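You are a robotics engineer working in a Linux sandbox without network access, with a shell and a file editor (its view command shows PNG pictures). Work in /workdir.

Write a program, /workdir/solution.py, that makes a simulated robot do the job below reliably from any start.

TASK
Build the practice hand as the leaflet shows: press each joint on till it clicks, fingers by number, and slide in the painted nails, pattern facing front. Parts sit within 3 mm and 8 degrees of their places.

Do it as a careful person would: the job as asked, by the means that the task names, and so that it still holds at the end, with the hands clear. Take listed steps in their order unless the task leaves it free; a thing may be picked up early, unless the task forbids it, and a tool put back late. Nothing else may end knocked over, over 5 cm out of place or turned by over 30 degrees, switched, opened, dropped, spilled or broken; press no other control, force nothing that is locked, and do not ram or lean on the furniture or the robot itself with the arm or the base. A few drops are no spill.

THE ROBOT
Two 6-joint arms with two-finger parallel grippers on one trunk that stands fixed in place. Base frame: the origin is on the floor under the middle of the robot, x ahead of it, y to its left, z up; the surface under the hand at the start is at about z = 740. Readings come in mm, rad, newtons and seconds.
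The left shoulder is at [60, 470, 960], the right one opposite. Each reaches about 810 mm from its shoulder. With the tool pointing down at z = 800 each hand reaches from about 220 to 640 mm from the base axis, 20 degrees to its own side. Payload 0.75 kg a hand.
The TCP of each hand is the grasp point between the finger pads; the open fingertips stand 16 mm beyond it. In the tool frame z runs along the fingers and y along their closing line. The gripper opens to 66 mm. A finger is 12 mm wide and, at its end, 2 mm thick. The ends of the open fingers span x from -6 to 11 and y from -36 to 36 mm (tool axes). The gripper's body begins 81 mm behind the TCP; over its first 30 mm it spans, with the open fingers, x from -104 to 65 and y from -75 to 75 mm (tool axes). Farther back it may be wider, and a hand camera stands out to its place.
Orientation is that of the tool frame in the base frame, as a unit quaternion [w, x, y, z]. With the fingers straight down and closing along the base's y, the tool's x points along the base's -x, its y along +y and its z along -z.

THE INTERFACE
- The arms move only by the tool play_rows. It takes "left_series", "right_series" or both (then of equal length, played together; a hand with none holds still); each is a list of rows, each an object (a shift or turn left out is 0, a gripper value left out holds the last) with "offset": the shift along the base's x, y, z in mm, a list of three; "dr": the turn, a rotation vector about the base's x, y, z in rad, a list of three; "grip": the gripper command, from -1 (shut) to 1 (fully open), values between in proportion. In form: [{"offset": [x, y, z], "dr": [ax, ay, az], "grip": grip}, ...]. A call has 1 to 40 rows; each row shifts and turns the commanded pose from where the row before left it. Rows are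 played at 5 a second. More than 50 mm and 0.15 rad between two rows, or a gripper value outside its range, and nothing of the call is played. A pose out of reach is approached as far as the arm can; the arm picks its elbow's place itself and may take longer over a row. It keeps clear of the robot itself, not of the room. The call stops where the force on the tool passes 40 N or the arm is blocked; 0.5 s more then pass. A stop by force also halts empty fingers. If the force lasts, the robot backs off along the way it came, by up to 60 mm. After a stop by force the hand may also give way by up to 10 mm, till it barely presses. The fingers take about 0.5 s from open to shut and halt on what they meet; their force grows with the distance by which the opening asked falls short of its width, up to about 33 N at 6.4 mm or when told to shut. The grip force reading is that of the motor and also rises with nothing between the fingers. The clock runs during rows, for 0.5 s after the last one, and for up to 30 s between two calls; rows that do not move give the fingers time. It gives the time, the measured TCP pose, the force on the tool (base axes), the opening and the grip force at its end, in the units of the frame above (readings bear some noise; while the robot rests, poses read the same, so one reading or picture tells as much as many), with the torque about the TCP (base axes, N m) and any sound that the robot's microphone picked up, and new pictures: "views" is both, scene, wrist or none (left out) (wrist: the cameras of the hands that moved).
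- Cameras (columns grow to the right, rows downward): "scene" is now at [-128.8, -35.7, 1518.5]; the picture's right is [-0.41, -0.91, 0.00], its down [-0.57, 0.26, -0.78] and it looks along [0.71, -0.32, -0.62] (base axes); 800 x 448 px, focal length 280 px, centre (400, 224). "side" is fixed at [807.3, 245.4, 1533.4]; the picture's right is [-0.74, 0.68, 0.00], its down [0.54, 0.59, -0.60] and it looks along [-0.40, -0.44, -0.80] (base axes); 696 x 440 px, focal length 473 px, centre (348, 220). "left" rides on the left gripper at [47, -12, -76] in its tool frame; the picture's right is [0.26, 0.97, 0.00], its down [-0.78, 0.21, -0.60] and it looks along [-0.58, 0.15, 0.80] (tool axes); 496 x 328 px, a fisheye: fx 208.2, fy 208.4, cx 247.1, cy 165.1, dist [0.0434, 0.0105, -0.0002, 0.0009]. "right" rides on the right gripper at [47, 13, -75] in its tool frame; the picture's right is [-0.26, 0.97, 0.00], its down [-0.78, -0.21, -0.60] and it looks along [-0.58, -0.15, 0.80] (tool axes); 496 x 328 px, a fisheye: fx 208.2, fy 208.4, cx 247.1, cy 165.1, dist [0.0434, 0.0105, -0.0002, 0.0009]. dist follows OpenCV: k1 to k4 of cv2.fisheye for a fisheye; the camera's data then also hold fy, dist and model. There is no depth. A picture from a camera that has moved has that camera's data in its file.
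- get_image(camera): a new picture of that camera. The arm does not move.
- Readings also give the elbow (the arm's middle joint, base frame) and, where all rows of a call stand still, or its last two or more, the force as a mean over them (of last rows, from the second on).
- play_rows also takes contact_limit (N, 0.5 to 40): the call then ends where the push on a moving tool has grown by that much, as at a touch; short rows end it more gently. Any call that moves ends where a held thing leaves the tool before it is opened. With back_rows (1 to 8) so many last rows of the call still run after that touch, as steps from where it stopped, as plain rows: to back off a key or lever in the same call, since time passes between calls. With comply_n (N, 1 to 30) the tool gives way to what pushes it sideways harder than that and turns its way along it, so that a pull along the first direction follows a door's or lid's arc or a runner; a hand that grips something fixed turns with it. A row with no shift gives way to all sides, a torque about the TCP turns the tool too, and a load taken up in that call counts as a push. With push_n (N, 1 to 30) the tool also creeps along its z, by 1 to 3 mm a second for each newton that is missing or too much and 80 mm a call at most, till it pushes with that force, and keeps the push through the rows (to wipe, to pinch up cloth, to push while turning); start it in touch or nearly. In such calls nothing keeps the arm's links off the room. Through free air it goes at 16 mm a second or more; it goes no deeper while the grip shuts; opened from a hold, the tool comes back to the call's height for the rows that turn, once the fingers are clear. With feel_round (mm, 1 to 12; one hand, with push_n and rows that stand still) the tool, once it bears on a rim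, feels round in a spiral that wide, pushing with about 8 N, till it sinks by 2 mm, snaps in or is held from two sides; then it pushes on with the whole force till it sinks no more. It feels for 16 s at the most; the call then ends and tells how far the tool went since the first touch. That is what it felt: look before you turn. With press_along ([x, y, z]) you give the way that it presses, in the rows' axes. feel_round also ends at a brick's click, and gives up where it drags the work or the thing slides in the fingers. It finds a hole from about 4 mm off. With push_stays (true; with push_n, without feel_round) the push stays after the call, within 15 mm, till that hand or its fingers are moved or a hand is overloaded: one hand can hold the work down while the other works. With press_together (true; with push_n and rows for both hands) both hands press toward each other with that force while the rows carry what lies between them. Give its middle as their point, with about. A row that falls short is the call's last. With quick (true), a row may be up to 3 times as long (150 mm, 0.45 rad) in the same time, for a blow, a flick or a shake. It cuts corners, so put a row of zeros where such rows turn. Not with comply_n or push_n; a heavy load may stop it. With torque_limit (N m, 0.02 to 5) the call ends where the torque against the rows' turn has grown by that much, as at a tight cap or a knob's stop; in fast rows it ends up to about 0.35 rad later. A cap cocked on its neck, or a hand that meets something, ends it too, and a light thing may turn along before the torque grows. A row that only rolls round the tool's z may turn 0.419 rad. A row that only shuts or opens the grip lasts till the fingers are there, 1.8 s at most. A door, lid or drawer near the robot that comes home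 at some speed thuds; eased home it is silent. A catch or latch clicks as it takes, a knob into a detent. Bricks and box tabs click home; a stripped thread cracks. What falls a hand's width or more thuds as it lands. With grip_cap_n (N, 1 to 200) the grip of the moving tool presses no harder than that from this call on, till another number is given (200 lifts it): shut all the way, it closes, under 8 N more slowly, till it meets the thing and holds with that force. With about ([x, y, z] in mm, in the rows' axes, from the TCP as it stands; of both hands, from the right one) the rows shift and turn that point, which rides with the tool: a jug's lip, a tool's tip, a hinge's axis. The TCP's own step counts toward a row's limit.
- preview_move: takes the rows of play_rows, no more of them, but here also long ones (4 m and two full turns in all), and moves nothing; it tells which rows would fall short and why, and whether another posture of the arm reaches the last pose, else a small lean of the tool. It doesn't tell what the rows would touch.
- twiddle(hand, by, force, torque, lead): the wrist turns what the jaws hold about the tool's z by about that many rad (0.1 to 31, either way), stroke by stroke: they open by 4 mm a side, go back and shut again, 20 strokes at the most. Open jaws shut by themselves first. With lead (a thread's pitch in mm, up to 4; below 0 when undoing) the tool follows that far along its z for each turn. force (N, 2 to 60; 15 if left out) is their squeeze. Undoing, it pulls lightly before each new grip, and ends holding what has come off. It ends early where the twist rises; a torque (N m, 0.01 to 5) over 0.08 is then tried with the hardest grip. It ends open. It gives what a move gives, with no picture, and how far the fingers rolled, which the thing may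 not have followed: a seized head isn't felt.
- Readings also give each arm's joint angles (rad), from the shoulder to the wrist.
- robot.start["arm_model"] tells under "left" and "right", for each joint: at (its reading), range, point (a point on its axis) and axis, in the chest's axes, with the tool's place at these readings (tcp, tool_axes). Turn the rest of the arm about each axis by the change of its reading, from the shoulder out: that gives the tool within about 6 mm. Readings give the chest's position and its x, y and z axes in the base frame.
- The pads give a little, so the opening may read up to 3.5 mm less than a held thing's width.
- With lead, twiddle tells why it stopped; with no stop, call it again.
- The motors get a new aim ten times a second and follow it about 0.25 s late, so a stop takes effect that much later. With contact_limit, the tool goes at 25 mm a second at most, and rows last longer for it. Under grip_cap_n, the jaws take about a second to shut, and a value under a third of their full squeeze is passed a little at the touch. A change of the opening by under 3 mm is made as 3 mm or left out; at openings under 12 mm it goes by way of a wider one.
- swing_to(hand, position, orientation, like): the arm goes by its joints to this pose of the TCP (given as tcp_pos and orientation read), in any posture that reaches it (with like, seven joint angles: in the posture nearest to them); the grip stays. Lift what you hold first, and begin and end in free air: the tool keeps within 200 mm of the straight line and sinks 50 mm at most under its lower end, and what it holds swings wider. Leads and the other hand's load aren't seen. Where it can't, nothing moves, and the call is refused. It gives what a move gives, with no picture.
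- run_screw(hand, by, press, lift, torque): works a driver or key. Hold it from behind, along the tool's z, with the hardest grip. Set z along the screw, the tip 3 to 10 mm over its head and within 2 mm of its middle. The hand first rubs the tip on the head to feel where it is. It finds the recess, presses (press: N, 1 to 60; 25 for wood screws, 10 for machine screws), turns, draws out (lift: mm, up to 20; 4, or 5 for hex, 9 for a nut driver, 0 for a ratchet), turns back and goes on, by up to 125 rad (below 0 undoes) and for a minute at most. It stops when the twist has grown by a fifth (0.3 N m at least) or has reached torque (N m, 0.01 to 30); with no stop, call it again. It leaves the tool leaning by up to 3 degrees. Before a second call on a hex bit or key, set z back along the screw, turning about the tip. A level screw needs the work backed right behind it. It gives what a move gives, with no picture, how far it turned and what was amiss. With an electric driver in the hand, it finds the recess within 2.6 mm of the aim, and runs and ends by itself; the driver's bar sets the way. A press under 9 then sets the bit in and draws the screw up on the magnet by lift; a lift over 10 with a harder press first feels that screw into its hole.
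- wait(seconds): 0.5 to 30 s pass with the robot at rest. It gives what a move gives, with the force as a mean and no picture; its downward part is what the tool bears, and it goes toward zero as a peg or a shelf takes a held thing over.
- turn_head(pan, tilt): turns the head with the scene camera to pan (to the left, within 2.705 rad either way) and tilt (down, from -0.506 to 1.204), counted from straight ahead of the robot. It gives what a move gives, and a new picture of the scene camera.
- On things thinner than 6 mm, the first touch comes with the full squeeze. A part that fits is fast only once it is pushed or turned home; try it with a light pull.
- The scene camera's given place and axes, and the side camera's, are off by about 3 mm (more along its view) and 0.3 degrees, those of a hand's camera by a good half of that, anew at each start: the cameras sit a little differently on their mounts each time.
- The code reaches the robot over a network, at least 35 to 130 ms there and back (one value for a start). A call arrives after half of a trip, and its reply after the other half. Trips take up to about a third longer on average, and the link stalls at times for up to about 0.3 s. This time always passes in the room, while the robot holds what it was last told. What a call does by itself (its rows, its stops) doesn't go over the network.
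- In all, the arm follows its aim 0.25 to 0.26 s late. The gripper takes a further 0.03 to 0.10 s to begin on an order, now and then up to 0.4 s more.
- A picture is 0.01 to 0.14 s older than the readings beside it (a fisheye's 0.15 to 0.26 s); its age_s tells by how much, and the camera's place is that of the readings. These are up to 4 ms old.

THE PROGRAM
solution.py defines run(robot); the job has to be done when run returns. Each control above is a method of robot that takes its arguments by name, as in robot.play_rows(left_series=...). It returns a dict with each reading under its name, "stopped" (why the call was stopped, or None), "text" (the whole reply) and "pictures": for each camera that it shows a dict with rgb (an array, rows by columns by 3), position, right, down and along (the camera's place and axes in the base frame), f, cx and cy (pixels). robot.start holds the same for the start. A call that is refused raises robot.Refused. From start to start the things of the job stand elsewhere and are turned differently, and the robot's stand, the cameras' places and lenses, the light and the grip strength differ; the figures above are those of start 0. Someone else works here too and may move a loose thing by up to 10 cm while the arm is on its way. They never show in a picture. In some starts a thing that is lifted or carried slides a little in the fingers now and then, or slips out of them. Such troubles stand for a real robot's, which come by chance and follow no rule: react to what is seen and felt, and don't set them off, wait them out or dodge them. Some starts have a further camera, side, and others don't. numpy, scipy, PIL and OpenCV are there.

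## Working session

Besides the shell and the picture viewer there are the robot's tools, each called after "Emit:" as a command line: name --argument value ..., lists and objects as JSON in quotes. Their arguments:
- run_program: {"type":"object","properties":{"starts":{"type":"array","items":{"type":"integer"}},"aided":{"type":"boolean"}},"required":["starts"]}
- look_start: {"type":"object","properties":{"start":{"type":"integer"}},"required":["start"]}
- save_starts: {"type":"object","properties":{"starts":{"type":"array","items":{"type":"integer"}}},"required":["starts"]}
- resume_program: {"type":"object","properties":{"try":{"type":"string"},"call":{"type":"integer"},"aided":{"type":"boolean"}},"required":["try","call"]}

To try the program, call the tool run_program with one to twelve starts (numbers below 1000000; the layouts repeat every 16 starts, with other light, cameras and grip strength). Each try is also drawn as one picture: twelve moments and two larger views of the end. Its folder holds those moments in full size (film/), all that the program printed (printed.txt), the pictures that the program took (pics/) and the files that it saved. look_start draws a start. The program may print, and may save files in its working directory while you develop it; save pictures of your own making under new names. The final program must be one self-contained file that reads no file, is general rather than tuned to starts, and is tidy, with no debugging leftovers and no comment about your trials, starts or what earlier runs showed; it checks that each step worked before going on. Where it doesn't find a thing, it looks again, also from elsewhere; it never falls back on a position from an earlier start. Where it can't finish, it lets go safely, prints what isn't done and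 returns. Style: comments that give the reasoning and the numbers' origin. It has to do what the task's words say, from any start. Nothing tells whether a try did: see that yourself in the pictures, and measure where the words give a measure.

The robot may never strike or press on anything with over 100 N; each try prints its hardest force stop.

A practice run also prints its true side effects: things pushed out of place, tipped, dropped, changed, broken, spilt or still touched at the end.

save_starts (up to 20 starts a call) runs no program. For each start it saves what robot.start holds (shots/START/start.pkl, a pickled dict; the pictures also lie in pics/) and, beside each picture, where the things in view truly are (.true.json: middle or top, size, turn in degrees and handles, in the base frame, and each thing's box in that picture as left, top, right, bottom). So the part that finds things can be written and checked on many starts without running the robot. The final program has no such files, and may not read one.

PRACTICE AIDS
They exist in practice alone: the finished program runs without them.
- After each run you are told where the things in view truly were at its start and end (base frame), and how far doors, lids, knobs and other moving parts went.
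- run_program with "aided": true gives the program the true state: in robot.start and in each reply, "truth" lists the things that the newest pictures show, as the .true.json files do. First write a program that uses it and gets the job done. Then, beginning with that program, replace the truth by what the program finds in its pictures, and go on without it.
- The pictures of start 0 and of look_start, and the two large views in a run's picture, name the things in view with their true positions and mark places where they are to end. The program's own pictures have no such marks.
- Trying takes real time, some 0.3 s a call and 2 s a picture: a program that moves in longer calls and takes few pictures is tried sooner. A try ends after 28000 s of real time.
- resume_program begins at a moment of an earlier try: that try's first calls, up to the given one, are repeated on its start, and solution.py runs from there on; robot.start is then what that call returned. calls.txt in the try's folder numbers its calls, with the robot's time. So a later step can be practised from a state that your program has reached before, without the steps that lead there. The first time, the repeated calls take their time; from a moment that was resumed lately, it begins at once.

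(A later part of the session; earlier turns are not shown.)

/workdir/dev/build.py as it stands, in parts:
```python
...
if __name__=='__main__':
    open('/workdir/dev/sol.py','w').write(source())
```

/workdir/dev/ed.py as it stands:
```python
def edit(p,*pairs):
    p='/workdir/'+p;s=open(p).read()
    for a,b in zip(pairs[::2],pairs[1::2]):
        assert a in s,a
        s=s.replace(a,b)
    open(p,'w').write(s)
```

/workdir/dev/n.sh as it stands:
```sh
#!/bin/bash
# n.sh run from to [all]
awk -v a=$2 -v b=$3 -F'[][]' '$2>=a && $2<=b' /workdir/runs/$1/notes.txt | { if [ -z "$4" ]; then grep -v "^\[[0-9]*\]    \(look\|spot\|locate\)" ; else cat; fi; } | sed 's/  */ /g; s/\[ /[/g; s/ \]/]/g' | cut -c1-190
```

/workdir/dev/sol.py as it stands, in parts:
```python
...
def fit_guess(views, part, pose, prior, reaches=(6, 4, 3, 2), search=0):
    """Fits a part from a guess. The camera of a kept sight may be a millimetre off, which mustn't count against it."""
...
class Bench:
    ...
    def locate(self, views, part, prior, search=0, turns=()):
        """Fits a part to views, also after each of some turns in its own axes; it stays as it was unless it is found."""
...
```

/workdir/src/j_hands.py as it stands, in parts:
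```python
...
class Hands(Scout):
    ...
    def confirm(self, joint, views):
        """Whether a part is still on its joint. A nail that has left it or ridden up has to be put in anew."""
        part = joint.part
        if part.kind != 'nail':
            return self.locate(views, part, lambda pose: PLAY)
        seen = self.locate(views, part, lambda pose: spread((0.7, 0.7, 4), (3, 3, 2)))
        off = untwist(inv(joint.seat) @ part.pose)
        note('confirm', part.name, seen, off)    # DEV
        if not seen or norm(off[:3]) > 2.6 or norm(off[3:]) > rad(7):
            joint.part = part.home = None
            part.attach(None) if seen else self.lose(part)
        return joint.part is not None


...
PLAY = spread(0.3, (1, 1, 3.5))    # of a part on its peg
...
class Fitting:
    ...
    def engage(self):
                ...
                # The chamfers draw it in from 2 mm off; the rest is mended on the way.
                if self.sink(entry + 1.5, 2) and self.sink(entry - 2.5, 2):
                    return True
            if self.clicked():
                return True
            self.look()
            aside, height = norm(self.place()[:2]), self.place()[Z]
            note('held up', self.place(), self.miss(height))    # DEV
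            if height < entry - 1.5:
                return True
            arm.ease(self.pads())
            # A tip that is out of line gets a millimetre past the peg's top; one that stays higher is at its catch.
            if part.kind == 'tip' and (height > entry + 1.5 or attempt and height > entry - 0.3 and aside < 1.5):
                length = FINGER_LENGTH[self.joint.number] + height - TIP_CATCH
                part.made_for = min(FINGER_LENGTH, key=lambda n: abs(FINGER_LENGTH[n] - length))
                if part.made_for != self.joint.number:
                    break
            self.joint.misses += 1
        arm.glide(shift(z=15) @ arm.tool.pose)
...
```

```bash
cd /workdir; dev/n.sh 053_start34 0 2000 | grep -v "^\[[0-9]*\] \(to\|bear\|seat\|miss\|watch\|in hand\|gripped\|put\|found\|check\) " | grep -v "heard: snap" | cut -c1-150; dev/n.sh 053_start34 1345 1400 all | cut -c1-200
```

```text
[42] ===== cuff t=128
[42] cuff [477.8 94.4 758.7] right 2.4 az23 t52 [-0. -4.1 20.7]
[80] on cuff [-0.1 -0.1 0.7 -0.4 -0.7 -0.5]
[83] ===== palm t=203
[83] palm [590.1 126.4 790.2] left 3.2 az-89 t45 [-0.4 0. 73.3]
[100] palm [390. -60. 782.6] right 0.5 az89 t45 [0.4 -0. 73.3]
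[145] on palm [-0.2 0.3 0. 0.2 0.7 0.] click
[148] ===== finger 1 t=318
[148] finger 1 [408.7 -293.5 750.1] right 6.2 az-7 t0 [8.7 9.9 14.5] makeshift
[165] finger 1 [390. -60. 748.9] left 1.3 az-30 t38H [-6.3 -1.7 23.5]
[168] replan 0.0 inf [1.8 5.4 -1.2 -28.5 16.3 -0.4]
[168] finger 1 [390.1 -57.7 748.8] left 3.1 az-33 t38H [-6.3 1.7 23.5]
[187] finger 1 [390. 40. 753.9] left 0.3 az-90 t45 [-1. -0.3 20.]
[189] replan 0.0 0.7 [-1.5 0.4 -0.2 -0.1 -0.2 60.7]
[189] finger 1 [389.5 40.9 753.7] left 0.4 az-14 t37 [-0.2 -0.1 20.1]
[238] on finger 1 [1.8 1. -0.9 1.1 -1.8 0.8] click
[241] ===== finger 2 t=508
[241] finger 2 [476.4 -155. 769.8] right 1.5 az0 t60 [-0. -2.6 27.5]
[276] on finger 2 [-0.5 0.3 -0.2 0.7 1. -1.] click
[279] ===== finger 3 t=581
[279] finger 3 [476. -315.1 774.5] right 1.1 az58 t37 [3.3 -1.9 32.9]
[318] on finger 3 [0.2 0.3 1.2 1.2 0.9 -0.2] click
[321] ===== finger 4 t=658
[321] finger 4 [476.4 -195. 771.9] right 0.5 az89 t45 [1.1 -0. 20.]
[365] on finger 4 [-0.2 0.2 0.5 2. 1.7 -0.5] click
[368] ===== finger 5 t=738
[368] finger 5 [476.2 -235.1 765.4] right 0.1 az74 t37 [0.2 -0.1 20.1]
[408] on finger 5 [-0.6 -0.5 0.1 0.6 1. 0.4] click
[411] ===== tip 1 t=812
[411] tip [558.3 -144. 757.1] right 4.3 az53 t28H [0. 7.8 28.5]
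[432] tip [345. 40. 757.6] left 1.2 az-150 t45 [-1.1 0. 20.]
[485] on tip 1 [0.5 0.5 0.2 1. -1.3 0.4] click
[488] ===== tip 5 t=964
[488] tip [494.8 -275.6 757.] right 5.3 az116 t2 [0. 11. 10.5]
[505] tip [390. -60. 748.8] right 2.8 az90 t45 [0. 10.3 25.3]
[521] tip [390. 40. 757.6] right 0.3 az14 t45 [1.1 -0. 20.]
[580] held up [0.7 -0.2 7.6] [0.3 0.7 -0. -0. 0.7 -0.6]
[611] on tip 5 [1. 2. 0.7 0.6 2.2 -0.2] click
[614] ===== tip 2 t=1183
[614] tip [551. -205.8 756.8] right 5.7 az-3 t37H [0. 6.5 23.5]
[617] replan 0.5 inf [0.6 1.6 0.6 -17.7 3.3 1.5]
[617] tip [551.3 -206.1 757.4] right 5.3 az-6 t35H [1.7 6.3 23.5]
[633] tip [345. -60. 757.6] left 2.1 az-105 t60 [-2.6 0. 25.5]
[667] held up [-0. 0.1 16.9] [-0.1 -0. -0. 0.5 0.6 -1.9]
[669] REFUSED 3.0
[677] ===== tip 2 t=1301
[677] tip [697.5 -208.3 749.8] right 7.3 az6 t30H [-2.1 8.9 -2.9] makeshift
[695] tip [390. -260. 748.8] right 4.8 az-74 t53 [0. 9.4 26.7]
[711] tip [390. -260. 757.6] right 2.3 az104 t52 [1.8 -0. 19.8]
[745] held up [0.1 -0.1 10.7] [0.1 0.1 0. 0.3 1.6 -0.1]
[747] REFUSED 4.0
[755] ===== tip 2 t=1479
[755] tip [592.4 40.1 756.7] left 7.8 az-69 t50 [4.8 11.5 33.3] makeshift
[772] TEXT ['stopped in row 3 (left hand): the held thing left the tool; the commanded pose is now the measured one'] stopped in row 3 (left hand): th
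[772] TROUBLE the left hand was stopped: stopped in row 3 (left hand): the held thing left the tool; the commanded pose is now the measured one
[774] ===== tip 2 t=1520
[784] tip [416.6 -51.8 748.1] right 6.2 az-4 t0 [12.7 -3.5 16.6] makeshift
[800] tip [390. -260. 748.8] right 4.5 az90 t45 [0. 10.3 19.3]
[802] replan 0.0 inf [-9.9 -0.8 -10.2 -0.6 -91. 0.3]
[802] tip [390.4 -260.8 749.] right 2.7 az87 t29H [7.8 -0. 28.5]
[845] on tip 2 [0.4 -1.1 0.8 -0.5 0.9 -0.] click
[848] ===== tip 4 t=1677
[848] tip [390. -160. 757.6] right 0.7 az89 t52 [1.8 -0. 19.8]
[884] on tip 4 [-0.2 0.4 0.5 0.3 -1.2 2.3] click
[887] ===== tip 3 t=1746
[887] tip [345. -60. 757.6] right 1.5 az89 t52 [1.8 -0. 25.8]
[919] held up [-0. -0.4 7.9] [0.4 -0. -0. 2.1 1.9 -0.2]
[939] held up [-0.4 -0.2 8.4] [0.3 -0.4 -0. -1.4 -0.7 -0.2]
[964] held up [-0.1 0.3 7.5] [-0.3 -0.1 -0. -0.7 1.8 -0.8]
[995] again [-0.2 -0.4 -7.7 0.4 -1.2 -0.8]
[1002] TROUBLE the tip did not go home
[1004] ===== tip 3 t=1924
[1037] on tip 3 [-0.3 -0.1 -0.6 1. -0. -0.9] click
[1040] ===== nail 1 t=1983
[1040] nail 1 [606.3 -235.2 769.] right 10.3 az89 t52 [5.7 -0. 40.9]
[1077] on nail 3 [1.1 -0.3 1.3 -1.3 0.8 0.4] meanwhile
[1080] nail 1 [540.5 -31.1 958.6] left 1.2 az-87 t68 [-8. 0. 39.]
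[1112] on nail 1 [-0.4 -0.5 0.3 -0.8 -0.2 0.1]
[1116] confirm nail 1 1.0 [-0.2 0.4 -0.7 -0.5 -1. -0.4]
[1116] ===== nail 2 t=2111
[1116] nail 2 [606.1 -315.2 769.] right 9.4 az89 t15 [-0.8 0. 42.6]
[1147] on nail [1.4 0.2 1. 1.5 1.1 0.3] meanwhile
[1150] nail 2 [606.3 -235.2 769.] right 7.3 az89 t52 [5.7 -0. 40.9]
[1191] again [-0.2 0.9 -2.8 1. -1. 2.3]
[1195] on nail 2 [0.8 -0.2 1.4 -0.1 -0.1 -0.]
[1199] confirm nail 2 1.0 [0.2 -0.6 -1. -1.7 0.7 -0.8]
[1199] ===== nail 4 t=2252
[1199] nail 4 [606.4 -155.2 769.] right 2.3 az89 t45 [4.6 -0. 41.5]
[1232] on nail 4 [1.1 -0.3 -0.1 0.2 -1.4 -3.6]
[1236] confirm nail 4 1.0 [0.1 -0.2 -0.7 -1.1 -0.6 -1.1]
[1236] ===== nail 3 t=2315
[1236] nail 3 [606.4 -195.2 769.] right 1.8 az89 t52 [5.7 -0. 40.9]
[1267] on nail 3 [0.5 0.1 -1. 0.5 0.8 -0.7]
[1271] confirm nail 3 1.0 [0.3 0.1 -0.4 -0. 1. 0.2]
[1271] ===== nail 5 t=2374
[1271] nail 5 [606.2 -275.2 769.] right 5.2 az89 t15 [-0.8 0. 42.6]
[1301] on nail [0.7 0. 0.2 0.4 -1. -0.6] meanwhile
[1304] nail 5 [606.3 -235.2 769.] right 1.9 az89 t45 [4.6 -0. 41.5]
[1341] on nail 5 [-0.2 -0.7 -1.6 1.2 0.1 2.8]
[1345] confirm nail 5 1.0 [0.3 0.5 -0.4 -0.5 1.4 1.]
[1351] confirm nail 1 1.0 [-0.1 0. 0.1 0. -0.6 -0.1]
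[1351] confirm nail 2 1.0 [0.3 -0. -0.8 0.1 0.3 -0.1]
[1351] confirm nail 4 1.0 [0.1 -0. 0. 0. 0.1 -0.1]
[1351] confirm nail 3 1.0 [0.1 0. -0.3 -0. 0.4 -0.]
[1351] confirm nail 5 1.0 [0.1 -0. -0.1 0.1 0.5 0.1]
[1345] look r board 49/49 tip 8/8 tip 12/25 tip 33/33 tip 27/27 finger2 2/9 finger1 6/6 finger3 10/12 finger4 9/13 tip 13/15 [0.5 0.9 -0.6 0.1 -0. 0.] stand [-0.4 -0.2 3.2]
[1345] locate nail 5 39/46 [0.3 0.5 -0.4 -0.5 1.4 1.]
[1345] confirm nail 5 1.0 [0.3 0.5 -0.4 -0.5 1.4 1.]
[1348] look r board 119/144 stand 11/11 palm 104/124 tip 30/38 tip 34/40 tip 36/41 tip 38/41 finger2 21/39 finger1 26/29 finger3 34/43 finger4 31/39 finger5 25/27 tip 34/40 [-2.2 0.3 -1.8 0.
[1351] look l board 87/109 stand 9/9 palm 96/115 tip 33/36 tip 34/40 tip 30/34 tip 42/44 finger2 20/38 finger1 22/23 finger3 34/43 finger4 31/39 finger5 31/33 tip 22/37 [-1.8 0.3 -1.1 0. -0.
[1351] locate cuff 8/9 [-0. -0. -0. 0. -0. -0.1]
[1351] locate palm 202/239 [0.1 0.1 -0.1 0.1 -0. -0.1]
[1351] locate finger 1 54/55 [-0. 0. -0.1 0.1 0.2 0.7]
[1351] locate finger 2 41/77 FAILED [0.1 0. -0. -0.4 0.1 0.5]
[1351] locate finger 3 67/86 [0.1 -0.1 0.1 0.4 0.2 -0.1]
[1351] locate finger 4 69/78 [0.1 -0.1 -0.1 -0.1 0.2 -0.8]
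[1351] locate finger 5 57/60 [-0. -0. -0. -0.1 0.2 -0.1]
[1351] locate tip 66/74 [0. 0. 0. -0.3 -0.3 -0.1]
[1351] locate tip 64/75 [0.1 0.1 0.1 -0.3 0.2 2.1]
[1351] locate tip 61/77 [0.1 0.1 0. -0.2 0.4 -0.1]
[1351] locate tip 81/85 [-0. 0.1 -0. -0.7 -0.2 0.9]
[1351] locate tip 72/80 [-0. 0. 0.1 -0.3 -0.3 -0.1]
[1351] locate nail 1 15/16 [0.1 -0.4 0.8 0.5 0.3 0.3]
[1351] confirm nail 1 1.0 [-0.1 0. 0.1 0. -0.6 -0.1]
[1351] locate nail 2 53/55 [0.2 0.5 0.2 1.9 -0.4 0.8]
[1351] confirm nail 2 1.0 [0.3 -0. -0.8 0.1 0.3 -0.1]
[1351] locate nail 4 51/56 [0. 0.1 0.8 1.1 0.7 1.]
[1351] confirm nail 4 1.0 [0.1 -0. 0. 0. 0.1 -0.1]
[1351] locate nail 3 53/59 [-0.1 -0. 0.1 0. -0.6 -0.3]
[1351] confirm nail 3 1.0 [0.1 0. -0.3 -0. 0.4 -0.]
[1351] locate nail 5 45/46 [-0.2 -0.5 0.4 0.6 -1. -0.8]
[1351] confirm nail 5 1.0 [0.1 -0. -0.1 0.1 0.5 0.1]
```

```bash
cd /workdir; dev/n.sh 053_start38 0 2000 | grep -v "^\[[0-9]*\] \(to\|bear\|seat\|miss\|watch\|in hand\|gripped\|put\|found\|check\|confirm\|=====\) " | grep -v "heard: snap" | cut -c1-130
```

```text
[42] cuff [478.1 83.4 758.7] left 3.0 az-41 t15 [-1.3 0. 21.6]
[58] cuff [390. 40. 750.8] right 0.5 az14 t37 [2. -0. 21.5]
[101] again [-0.1 0.6 -2.8 -0.3 1. -1.4]
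[105] on cuff [-0.2 0.7 0. -0. 0. 0.2]
[108] palm [590.6 122.6 790.2] left 3.1 az-89 t45 [-0.4 0. 73.3]
[126] palm [390. -60. 782.6] right 0.4 az89 t45 [0.4 -0. 73.3]
[162] on palm [0.4 -1. -0.1 0.3 0.3 0.3] click
[165] finger 1 [400.8 -287.9 748.8] right 3.9 az68 t41H [4.6 4.6 23.5]
[168] replan 1.1 inf [-2. 0.6 -0.1 -7.5 -23.3 0.5]
[168] finger 1 [401. -288. 749.1] right 2.8 az76 t39H [6.3 1.7 29.5]
[184] finger 1 [390. 40. 753.9] left 0.3 az-90 t45 [-1. -0.3 20.]
[187] replan 0.0 inf [2. 6.1 -0.6 -0.2 -0.6 -67.8]
[187] finger 1 [391. 46.7 753.3] left 0.8 az-142 t37 [-0.2 -0.1 20.1]
[227] on finger 1 [0.9 0.4 0.6 0.6 -0.8 -0.2] click
[230] finger 2 [477.4 -159.4 769.8] right 1.3 az1 t52 [-0. -1.8 40.5]
[266] on finger 2 [-0.2 -1.5 1. 0.1 0.5 0.6] click
[269] finger 3 [477.4 -319.7 774.4] right 1.2 az59 t37 [3.3 -1.9 32.9]
[309] on finger 3 [-0.5 0. 0.4 1.7 2. 0.8] click
[312] finger 4 [477.4 -199.5 771.9] right 0.4 az90 t45 [1.1 -0. 20.]
[350] on finger 4 [-0.1 -0.2 0.7 0.7 1.1 0.1] click
[353] finger 5 [477.3 -239.6 765.4] right 0.0 az74 t30 [-0.5 0.1 20.1]
[397] on finger 5 [-0.1 -0.1 0.5 0.3 0.5 -0.2] click
[400] tip [520.6 -130.9 756.9] right 6.1 az82 t27H [0. 7.8 5.5]
[417] tip [390. -160. 748.8] right 3.6 az-59 t53 [0. 9.4 26.7]
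[433] tip [345. 40. 757.6] left 0.8 az-135 t52 [-1.8 0. 19.8]
[461] held up [-0.1 -0. 32.3] [0. -0.1 -0. -1. 0.4 -0.8]
[463] REFUSED 3.0
[471] tip [632.5 -182.7 757.6] right 10.8 az5 t20 [10.7 8.5 16.4] makeshift
[475] replan 3.3 inf [4.4 -2.1 -3.6 8.4 30.9 -0.3]
[475] tip [630.4 -183. 757.5] right 12.3 az54 t16s [3.9 12.8 19.5] makeshift
[477] replan 4.0 inf [2.4 -0. 0.2 0.5 6.4 -1.]
[477] tip [631.3 -182.9 757.9] right 8.8 az3 t20 [3.1 13.3 16.6] makeshift
[496] tip [390. -160. 748.8] right 3.9 az90 t53 [0. 9.4 26.7]
[513] tip [345. 40. 757.6] left 0.9 az-135 t52 [-1.8 0. 19.8]
[558] on tip 1 [1.1 0.3 1. 1.6 -1. -0.4] click
[561] tip [489.1 -366. 749.7] right 7.2 az-88 t30H [9.5 9.5 17.4] makeshift
[578] tip [390. -160. 748.8] right 2.8 az90 t45 [0. 10.3 25.3]
[594] tip [390. 40. 757.6] right 0.3 az14 t45 [1.1 -0. 20.]
[635] on tip 5 [-0.1 0.1 1.3 -0.6 0.4 -0.2] click
[638] tip [638.4 -272.2 757.] right 6.9 az-21 t20 [0.7 13.4 8.2] makeshift
[655] tip [345. -160. 748.8] right 3.8 az105 t53 [0. 9.4 20.7]
[671] tip [390. -260. 757.6] right 1.3 az104 t52 [1.8 -0. 19.8]
[706] held up [0.2 0.2 10.4] [-0.2 0.2 -0. -1.4 1.8 3.5]
[732] held up [0.3 0.4 10.6] [-0.4 0.3 -0. -1.5 0.6 0.6]
[734] REFUSED 4.0
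[742] tip [460.8 -47.4 756.2] right 6.2 az7 t10H [-0.3 12. 8.] makeshift
[758] tip [390. -260. 748.8] right 4.2 az90 t53 [0. 9.4 20.7]
[774] tip [390. -260. 757.6] right 1.5 az104 t52 [1.8 -0. 19.8]
[813] on tip 2 [0.5 -0.8 0.6 0.7 1.2 -1.1] click
[816] tip [390. -160. 757.6] right 0.7 az89 t45 [1.1 -0. 26.]
[859] on tip 4 [-0.5 -0.3 0.7 1.1 2.9 -1.] click
[862] tip [390. -60. 757.6] right 0.8 az89 t52 [1.8 -0. 19.8]
[902] on tip 3 [-0.5 -1. -0.3 1.4 1. 0.2] click
[905] nail 1 [607.5 -239.3 769.] right 7.4 az90 t52 [5.7 -0. 40.9]
[941] on nail 2 [1. -1.8 0.6 -0.6 -1.4 -1.4] meanwhile
[944] nail 1 [536.7 -9.9 950.] left 0.8 az-88 t60 [-6.9 0. 40.]
[984] on nail 1 [0.4 -0.6 -2.2 -0.5 -1.8 1.2]
[988] nail 2 [607.5 -319.3 769.] right 6.1 az90 t15 [-0.8 0. 42.6]
[1021] on nail [0.7 0.8 1.6 0.7 -0.6 -0.7] meanwhile
[1024] nail 2 [607.5 -239.3 769.] right 3.1 az90 t52 [5.7 -0. 40.9]
[1059] on nail 2 [0.2 0.5 0.1 0.6 2.6 0.6]
[1063] nail 4 [607.4 -159.3 769.] right 1.0 az90 t45 [4.6 -0. 41.5]
[1098] on nail 4 [0.4 -0.4 0. 0.8 1.6 -0.5]
[1102] nail 3 [607.4 -199.3 769.] right 1.2 az90 t52 [5.7 -0. 40.9]
[1135] on nail 3 [0.7 -0.2 -0.5 -0.4 1.6 -1.]
[1139] nail 5 [607.5 -279.3 769.] right 3.7 az90 t15 [-0.8 0. 42.6]
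[1177] on nail [0.5 -0.1 1. -0.1 -0.1 0.1] meanwhile
[1180] nail 5 [607.5 -239.3 769.] right 0.7 az90 t45 [4.6 -0. 41.5]
[1211] on nail 5 [0.6 0. -0.3 -0.1 1.3 -1.3]
```

```bash
cd /workdir; dev/n.sh 053_start34 887 1040 | grep -v "^\[[0-9]*\] \(to\) " | cut -c1-130; cat dev/t79.py; cd dev; python t79.py tip 053_start34 053_start38 052_start37 052_start32 2>&1 | tail -60
```

```text
[887] ===== tip 3 t=1746
[887] tip [345. -60. 757.6] right 1.5 az89 t52 [1.8 -0. 25.8]
[895] gripped 16.3 [-0.1 0.2 -0.7 0.1 -0.5 0.2] [-2.3 -1.3 2.4]
[897] in hand [0.8 0.4 -2.3 1.1 -2.5 0.3]
[900] watch az-14 t72 220.0
[903] miss [1.8 -1.5 0.8 1.4 0.3 -0.5]
[910] check [0.5 0.3 0.5 1.4 1. -0.3]
[919] held up [-0. -0.4 7.9] [0.4 -0. -0. 2.1 1.9 -0.2]
[923] miss [0. 0.2 2.7 0.7 -1.1 -0.8]
[930] check [-1.4 0.9 1.1 -0.7 -1.7 -0.1]
[939] held up [-0.4 -0.2 8.4] [0.3 -0.4 -0. -1.4 -0.7 -0.2]
[943] miss [-1.9 1.7 5.8 2.6 -2.2 0.7]
[946] miss [-1.6 -1. -2.3 0.3 0.6 -0.7]
[954] check [-0.8 2.2 1.2 0. 0.9 -0.1]
[964] held up [-0.1 0.3 7.5] [-0.3 -0.1 -0. -0.7 1.8 -0.8]
[968] miss [0.4 0. 4.3 -1.7 1.1 1.1]
[971] miss [1.5 -0.4 1.8 0.4 -0.7 -0.6]
[978] check [-0.4 0.7 0.7 0.7 -1. -1.3]
[988] bear 6.0 [-0.2 0.2 6.8] [-4. -0.7 7.2] [0.3 -1.3 -0.5]
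[989] bear 12.0 [-0.3 0.3 6.7] [1.7 1.2 14.6] [0.2 -1.4 -0.5]
[990] bear 18.0 [-0.3 0.2 6.6] [-2.9 -0.8 17.4] [-0.2 -1.5 -0.5]
[991] bear 24.0 [-0.2 0.4 6.5] [6.2 3. 24.6] [-0.5 -1.7 -0.3]
[992] seat [-0.3 0.3 6.5] [-3.1 -1.5 14.6]
[995] again [-0.2 -0.4 -7.7 0.4 -1.2 -0.8]
[999] bear 12.0 [0.1 0.2 6.8] [-4.3 -2.8 14.] [-0.9 -0.6 0.7]
[1000] bear 24.0 [0.2 0.1 6.7] [-3.8 -3.9 24.6] [-0.9 -0.8 0.7]
[1001] seat [0.1 0.1 6.7] [-1.3 -1.1 16.7]
[1002] TROUBLE the tip did not go home
[1004] ===== tip 3 t=1924
[1008] watch az-29 t72 185.0
[1011] miss [-0.3 0.3 5.2 2.1 -0.8 -0.4]
[1014] miss [-1.9 -0.4 -8. -0.7 0.3 -0.1]
[1017] miss [-0.1 0.9 -0.3 0.5 0.5 0.2]
[1024] check [0.8 0.3 1.8 0.6 1.1 0.8]
[1032] bear 6.0 [-0.2 0.3 6.3] [-5.4 -3.5 8.1] [-0.7 0.9 1.]
[1033] bear 12.0 [-0.1 0.4 5.9] [3.6 0.5 15.4] [-0.8 0.7 1.2]
[1034] bear 18.0 [-0.1 0.3 4.5] [-0.6 -0.9 20.3] [-0.8 0.6 1.5]
[1035] bear 24.0 [-0.2 0.3 4.1] [2.5 0.8 24.8] [-1.2 0.2 1.5]
[1036] TEXT ['heard: snap'] None
[1036] bear 29.0 [-0.3 0.1 -0.9] [3.6 3. 28.4] [-1.1 0.1 1.3]
[1037] on tip 3 [-0.3 -0.1 -0.6 1. -0. -0.9] click
[1040] ===== nail 1 t=1983
[1040] nail 1 [606.3 -235.2 769.] right 10.3 az89 t52 [5.7 -0. 40.9]
"""held tips: true roll against the jaws' closing line, and the estimate"""
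from off import *
import re
KIND=sys.argv[1]
for run in sys.argv[2:]:
    if not os.path.exists('/workdir/runs/'+run+'/trace.pkl'): continue
    C=stream(run+'/calls.pkl');truth={n:r['truth'] for n,k,kw,r in C if r.get('truth')};W={n:r for n,k,kw,r in C}
    if not truth: continue
    last=-99;line=''
    for e in stream(run+'/trace.pkl'):
        if e[1]=='look' and len(e[2])==2:
            hand='right' if 'left' in e[2][0][0] else 'left'
            if not 10<W[e[0]][hand+'_gripper_width']<22: continue
            B=e[2][1][2];J=[M_ for n,M_,f in B if n[:3]=='jaw'][0]
            name,M=min([(n,M) for n,M,f in B if f],key=lambda x:norm(x[1][:3,3]+15*UP-apply(J,(3,-8,8))))
            if not name.startswith(KIND): continue
            c=apply(M,(0,0,body(name,M).length/2))
            T=truth.get(e[0],[])+truth.get(e[0]-1,[]);t=min(T,key=lambda t:norm(t['centre']-c),default=None)
            if t is None or norm(t['centre']-c)>8: continue
            jaw=np.degrees(np.arctan2(J[1,1],J[0,1]));est=np.degrees(np.arctan2(M[1,0],M[0,0]))
            w=lambda a:(a+45)%90-45
            if e[0]>last+25: print(line);line='%s %d %s %s g%d w%.1f true %3d err:'%(run,e[0],hand[0],describe(J),(t['yaw']-jaw+45)//90%4*90,W[e[0]][hand+'_gripper_width'],w(t['yaw']-jaw))
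            line+=' %d'%round(w(est-t['yaw']));last=e[0]
    print(line)

053_start34 451 l az-94 t42 g270 w16.6 true   2 err: 0 0 0
053_start34 652 l az-89 t61 g270 w16.3 true   0 err: 1 1 1
053_start34 726 r az92 t50 g90 w16.6 true   0 err: -1 0 0
053_start34 817 r az87 t59 g90 w16.6 true   0 err: -1 -1 0
053_start34 864 r az94 t51 g90 w16.6 true   0 err: -1 0
053_start34 903 r az93 t49 g90 w16.3 true   0 err: 0 0 0 0 0 1 0 1 0 0 0 0 1 0 0 -1 0 0

053_start38 449 l az-90 t51 g270 w16.7 true   0 err: 1 1
053_start38 529 l az-89 t50 g270 w16.7 true   0 err: 0 0 -1
053_start38 609 r az89 t42 g90 w16.7 true   0 err: -1 -1 -1
053_start38 686 r az89 t52 g90 w16.7 true   0 err: 0 -1 -1 -1 0 -1 0
053_start38 789 r az91 t50 g90 w16.7 true  -1 err: 0 -1 0
053_start38 832 r az90 t45 g90 w16.3 true   0 err: 0 0 0
053_start38 878 r az92 t51 g90 w16.7 true  -1 err: 1 0 0

052_start37 453 l az-91 t51 g270 w16.7 true   1 err: -1 0 0
052_start37 534 l az-92 t51 g270 w16.7 true   1 err: 0 0 0 0 1 0
052_start37 696 l az-92 t62 g270 w16.4 true   1 err: 0 0 -1 0 -1 0 -1
052_start37 836 r az91 t43 g90 w16.7 true   1 err: -1 -1 0
052_start37 894 r az92 t49 g90 w16.7 true   0 err: 0 -1 0

052_start32 524 r az-4 t61 g180 w17.8 true  -1 err: 6 5
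052_start32 623 r az84 t38 g90 w16.8 true   1 err: -1 0 0
052_start32 732 r az85 t36 g90 w16.8 true   1 err: 1 0 0
052_start32 837 r az84 t44 g90 w16.8 true   0 err: 0 -1 0
052_start32 901 r az87 t38 g90 w16.8 true   1 err: 1 1
052_start32 940 r az86 t38 g90 w16.8 true   0 err: 1 2
```

```bash
cd /workdir; cat dev/tr.py; python dev/tr.py 053_start34 900 1040 "fingertip,finger" right 2>&1 | cut -c1-260 | head -50
```

```text
"""true state per call: tr.py run a b name[,name] [hand]"""
from off import *
run,a,b,names=sys.argv[1],int(sys.argv[2]),int(sys.argv[3]),sys.argv[4].split(',');last=None
for n,k,kw,r in stream(run+'/calls.pkl'):
    h=next((h for h in SIDE if h+'_series' in kw),None)
    if a<=n<=b and h and r.get('truth') and h==(sys.argv[5:] or [h])[0]:
        p=np.array(r[h+'_tcp_pos']);out=[]
        for name in names:
            T=[t for t in r['truth'] if t['name'].endswith(name)]
            if T: t=min(T,key=lambda t:norm(t['centre']-p));out.append('%s %d,%d,%d y%d t%d'%(name,*t['centre'],t['yaw'],t['tilt']))
        if out!=last: print(n,h[0],'%.1f,%.1f,%.1f'%tuple(p),'w%.1f'%r[h+'_gripper_width'],' | '.join(out))
        last=out
900 r 542.7,-31.4,973.7 w16.3 fingertip 543,-33,967 y-87 t2 | finger 544,-35,904 y-87 t0
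903 r 542.1,-31.2,974.9 w16.3 fingertip 543,-33,968 y-87 t2 | finger 544,-35,904 y-87 t0
904 r 544.3,-32.9,974.5 w16.3 fingertip 545,-35,968 y-87 t2 | finger 544,-35,904 y-87 t0
905 r 543.7,-33.2,970.6 w16.3 fingertip 544,-35,964 y-87 t2 | finger 544,-35,904 y-87 t0
906 r 543.0,-31.6,968.9 w16.3 fingertip 543,-33,962 y-87 t2 | finger 544,-35,904 y-87 t0
907 r 544.0,-33.5,966.9 w16.3 fingertip 545,-35,960 y-87 t2 | finger 544,-35,904 y-87 t0
908 r 543.1,-33.0,964.5 w16.3 fingertip 544,-35,958 y-87 t2 | finger 544,-35,904 y-87 t0
911 r 543.5,-32.9,962.7 w16.3 fingertip 544,-35,956 y-87 t2 | finger 544,-35,904 y-87 t0
912 r 543.4,-32.5,959.3 w16.3 fingertip 544,-34,953 y-87 t2 | finger 544,-35,904 y-87 t0
915 r 543.3,-33.0,958.6 w16.3 fingertip 544,-35,952 y-87 t2 | finger 544,-35,904 y-87 t0
917 r 543.3,-33.1,958.4 w16.3 fingertip 544,-35,952 y-87 t1 | finger 544,-35,904 y-87 t0
920 r 543.1,-33.1,958.4 w16.3 fingertip 544,-35,952 y-87 t2 | finger 544,-35,904 y-87 t0
921 r 544.3,-33.6,972.6 w16.3 fingertip 545,-35,966 y-87 t1 | finger 544,-35,904 y-87 t0
924 r 544.6,-33.7,970.5 w16.3 fingertip 545,-35,964 y-87 t2 | finger 544,-35,904 y-87 t0
925 r 544.8,-33.7,968.9 w16.3 fingertip 545,-35,963 y-87 t1 | finger 544,-35,904 y-87 t0
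926 r 543.2,-33.0,964.0 w16.3 fingertip 544,-34,957 y-87 t2 | finger 544,-35,904 y-87 t0
927 r 544.6,-32.0,965.1 w16.3 fingertip 545,-34,959 y-87 t2 | finger 544,-35,904 y-87 t0
928 r 545.3,-34.7,964.0 w16.3 fingertip 546,-36,957 y-87 t2 | finger 544,-35,904 y-87 t0
931 r 543.7,-33.1,961.5 w16.3 fingertip 544,-35,955 y-87 t2 | finger 544,-35,904 y-87 t0
932 r 544.4,-34.3,959.4 w16.3 fingertip 545,-36,953 y-87 t2 | finger 544,-35,904 y-87 t0
933 r 544.5,-33.9,959.3 w16.3 fingertip 545,-35,953 y-87 t2 | finger 544,-35,904 y-87 t0
935 r 544.4,-33.5,959.0 w16.3 fingertip 545,-35,953 y-88 t2 | finger 544,-35,904 y-87 t0
936 r 544.2,-33.8,958.7 w16.3 fingertip 545,-35,952 y-88 t2 | finger 544,-35,904 y-87 t0
940 r 542.6,-34.0,962.7 w16.3 fingertip 543,-36,956 y-87 t2 | finger 544,-35,904 y-87 t0
941 r 546.8,-34.0,969.8 w16.3 fingertip 546,-36,963 y-82 t2 | finger 544,-35,904 y-87 t0
943 r 547.0,-34.1,969.9 w16.3 fingertip 547,-36,963 y-82 t2 | finger 544,-35,904 y-87 t0
944 r 544.9,-32.6,977.7 w16.3 fingertip 545,-34,971 y-81 t1 | finger 544,-35,904 y-87 t0
946 r 544.9,-32.8,977.7 w16.3 fingertip 545,-35,971 y-81 t1 | finger 544,-35,904 y-87 t0
947 r 542.8,-34.1,974.4 w16.3 fingertip 543,-36,968 y-81 t1 | finger 544,-35,904 y-87 t0
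948 r 542.9,-34.2,970.8 w16.3 fingertip 543,-36,965 y-81 t1 | finger 544,-35,904 y-87 t0
949 r 543.4,-34.2,970.4 w16.3 fingertip 544,-36,964 y-81 t2 | finger 544,-35,904 y-87 t0
950 r 543.1,-33.3,965.7 w16.3 fingertip 544,-35,960 y-81 t1 | finger 544,-35,904 y-87 t0
951 r 542.4,-33.0,966.0 w16.3 fingertip 543,-35,960 y-81 t2 | finger 544,-35,904 y-87 t0
952 r 544.2,-36.4,963.4 w16.3 fingertip 545,-38,957 y-81 t2 | finger 544,-35,904 y-87 t0
955 r 542.5,-32.9,962.4 w16.3 fingertip 543,-34,956 y-81 t2 | finger 544,-35,904 y-87 t0
956 r 542.9,-34.2,959.1 w16.3 fingertip 544,-35,953 y-80 t2 | finger 544,-35,904 y-87 t0
958 r 543.1,-34.1,958.3 w16.3 fingertip 544,-35,952 y-80 t2 | finger 544,-35,904 y-87 t0
959 r 542.9,-34.2,958.1 w16.3 fingertip 544,-36,952 y-80 t2 | finger 544,-35,904 y-87 t0
962 r 543.0,-34.5,957.7 w16.3 fingertip 544,-36,952 y-80 t3 | finger 544,-35,904 y-87 t0
965 r 542.2,-34.9,963.9 w16.3 fingertip 543,-36,958 y-81 t2 | finger 544,-35,904 y-87 t0
966 r 542.6,-34.4,971.4 w16.3 fingertip 543,-35,965 y-95 t0 | finger 544,-35,904 y-87 t0
969 r 542.3,-33.3,973.9 w16.3 fingertip 543,-35,967 y-94 t2 | finger 544,-35,904 y-87 t0
971 r 542.3,-33.1,973.9 w16.3 fingertip 543,-34,967 y-94 t2 | finger 544,-35,904 y-87 t0
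972 r 545.1,-33.9,971.1 w16.3 fingertip 545,-35,965 y-94 t2 | finger 544,-35,904 y-87 t0
973 r 543.5,-32.4,969.6 w16.3 fingertip 544,-34,963 y-94 t2 | finger 544,-35,904 y-87 t0
974 r 542.7,-33.3,967.0 w16.3 fingertip 543,-35,960 y-94 t2 | finger 544,-35,904 y-87 t0
975 r 544.7,-32.9,967.2 w16.3 fingertip 545,-34,961 y-94 t2 | finger 544,-35,904 y-87 t0
976 r 544.4,-33.8,964.5 w16.3 fingertip 545,-35,958 y-94 t2 | finger 544,-35,904 y-87 t0
979 r 544.4,-33.4,962.7 w16.3 fingertip 545,-35,956 y-94 t2 | finger 544,-35,904 y-87 t0
980 r 544.2,-33.9,960.5 w16.3 fingertip 545,-35,954 y-94 t3 | finger 544,-35,904 y-87 t0
```

```bash
cd /workdir; cat > /tmp/e.py <<'EOF'
import sys; sys.path.insert(0,'/workdir/dev')
from ed import edit
edit('src/j_hands.py',
"""        if part.kind != 'nail':
            return self.locate(views, part, lambda pose: PLAY)
""","""        if part.kind != 'nail':    # its click was heard, and its neighbours hide much of it
            fit = fit_guess(views, part, part.pose, PLAY)
            return fit.hits.sum() > 0.35 * fit.tried.sum() - 10
""",
"""            if height < entry - 1.5:
                return True
""","""            # A tip meets its catch soon after the peg's top; if it looks in line there, only a push can tell.
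            if height < entry - (0.4 if part.kind == 'tip' and aside < 1 else 1.5):
                return True
""")
EOF
python /tmp/e.py; python dev/build.py
```

```text
(no output)
```

Emit:
run_program --starts '[33,35]' --aided true

```text
start 33: the program ran to its end; ended at 1852 s after 908 calls; force stops 0; side effects: none; picture: runs/054_start33/film.png
truly, at the start (base frame, mm): wrist cuff middle [487.0, 82.0, 759.0], turned 69.0 degrees; painted nail middle [605.0, -238.0, 769.0], turned -90.0 degrees; painted nail middle [605.0, -318.0, 769.0], turned -90.0 degrees; painted nail middle [605.0, -198.0, 769.0], turned -90.0 degrees; painted nail middle [605.0, -158.0, 769.0], turned -90.0 degrees; painted nail middle [605.0, -278.0, 769.0], turned -90.0 degrees; practice palm middle [588.0, 138.0, 795.0], turned -90.0 degrees; practice thumb middle [401.0, -277.0, 748.0], turned 45.0 degrees; practice fingertip middle [563.0, -163.0, 757.0], turned -52.0 degrees; practice finger middle [475.0, -158.0, 774.0], turned -90.0 degrees; practice fingertip middle [566.0, -203.0, 757.0], turned 164.0 degrees; practice finger middle [475.0, -318.0, 779.0], turned -90.0 degrees; practice fingertip middle [518.0, -160.0, 757.0], turned -141.0 degrees; practice finger middle [475.0, -198.0, 776.0], turned -90.0 degrees; practice fingertip middle [488.0, -408.0, 749.0], turned 53.0 degrees; practice finger middle [475.0, -238.0, 770.0], turned -90.0 degrees
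truly, at the end (base frame, mm): wrist cuff middle [543.0, -49.0, 777.0], turned -90.0 degrees; painted nail middle [538.0, -11.0, 951.0], turned -89.0 degrees; painted nail middle [605.0, -318.0, 769.0], turned -90.0 degrees; painted nail middle [605.0, -198.0, 769.0], turned -90.0 degrees; painted nail middle [605.0, -158.0, 769.0], turned -90.0 degrees; painted nail middle [605.0, -278.0, 769.0], turned -90.0 degrees; practice palm middle [543.0, -33.0, 835.0], turned -89.0 degrees; practice thumb middle [541.0, 25.0, 859.0], turned -87.0 degrees; practice fingertip middle [541.0, 25.0, 887.0], turned -88.0 degrees; practice finger middle [542.0, -10.0, 900.0], turned -89.0 degrees; practice fingertip middle [542.0, -10.0, 936.0], turned -89.0 degrees; practice finger middle [543.0, -36.0, 904.0], turned -90.0 degrees; practice fingertip middle [543.0, -36.0, 945.0], turned -91.0 degrees; practice finger middle [544.0, -61.0, 902.0], turned -88.0 degrees; practice fingertip middle [544.0, -61.0, 940.0], turned -89.0 degrees; practice finger middle [544.0, -86.0, 895.0], turned -89.0 degrees
Trouble: the nail 1 is not where it was
Trouble: no grasp reaches the nail 1
Trouble: no grasp reaches the nail 1
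Trouble: no grasp reaches the nail 1
Trouble: no grasp reaches the nail 1
stopped early
calls 908 real 1997 s cpu 124

start 35: the program ran to its end; ended at 669 s after 282 calls; force stops 0; side effects: none; picture: runs/054_start35/film.png
truly, at the start (base frame, mm): wrist cuff middle [488.0, 122.0, 759.0], turned -90.0 degrees; painted nail middle [605.0, -238.0, 769.0], turned -90.0 degrees; painted nail middle [605.0, -318.0, 769.0], turned -90.0 degrees; painted nail middle [605.0, -198.0, 769.0], turned -90.0 degrees; painted nail middle [605.0, -158.0, 769.0], turned -90.0 degrees; painted nail middle [605.0, -278.0, 769.0], turned -90.0 degrees; practice palm middle [588.0, 138.0, 795.0], turned -90.0 degrees; practice thumb middle [470.0, -382.0, 748.0], turned -41.0 degrees; practice fingertip middle [498.0, 69.0, 757.0], turned 136.0 degrees; practice finger middle [475.0, -158.0, 774.0], turned -90.0 degrees; practice fingertip middle [521.0, -152.0, 757.0], turned 119.0 degrees; practice finger middle [475.0, -318.0, 779.0], turned -90.0 degrees; practice fingertip middle [573.0, -160.0, 757.0], turned 34.0 degrees; practice finger middle [475.0, -198.0, 776.0], turned -90.0 degrees; practice fingertip middle [681.0, -308.0, 749.0], turned -135.0 degrees; practice finger middle [475.0, -238.0, 770.0], turned -90.0 degrees
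truly, at the end (base frame, mm): wrist cuff middle [543.0, -48.0, 777.0], turned -90.0 degrees; painted nail middle [605.0, -238.0, 769.0], turned -90.0 degrees; painted nail middle [605.0, -318.0, 769.0], turned -90.0 degrees; painted nail middle [605.0, -198.0, 769.0], turned -90.0 degrees; painted nail middle [605.0, -158.0, 769.0], turned -90.0 degrees; painted nail middle [605.0, -278.0, 769.0], turned -90.0 degrees; practice palm middle [543.0, -33.0, 835.0], turned -89.0 degrees; practice thumb middle [470.0, -382.0, 748.0], turned -41.0 degrees; practice fingertip middle [498.0, 69.0, 757.0], turned 136.0 degrees; practice finger middle [475.0, -158.0, 774.0], turned -90.0 degrees; practice fingertip middle [521.0, -152.0, 757.0], turned 119.0 degrees; practice finger middle [475.0, -318.0, 779.0], turned -90.0 degrees; practice fingertip middle [573.0, -160.0, 757.0], turned 34.0 degrees; practice finger middle [475.0, -198.0, 776.0], turned -90.0 degrees; practice fingertip middle [681.0, -308.0, 749.0], turned -135.0 degrees; practice finger middle [475.0, -238.0, 770.0], turned -90.0 degrees
Trouble: the finger 1 is not where it was
Trouble: the finger 1 is not where it was
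Trouble: the finger 1 is not where it was
Trouble: the finger 1 is not where it was
Trouble: the finger 1 is not where it was
stopped early
calls 282 real 565 s cpu 71
```

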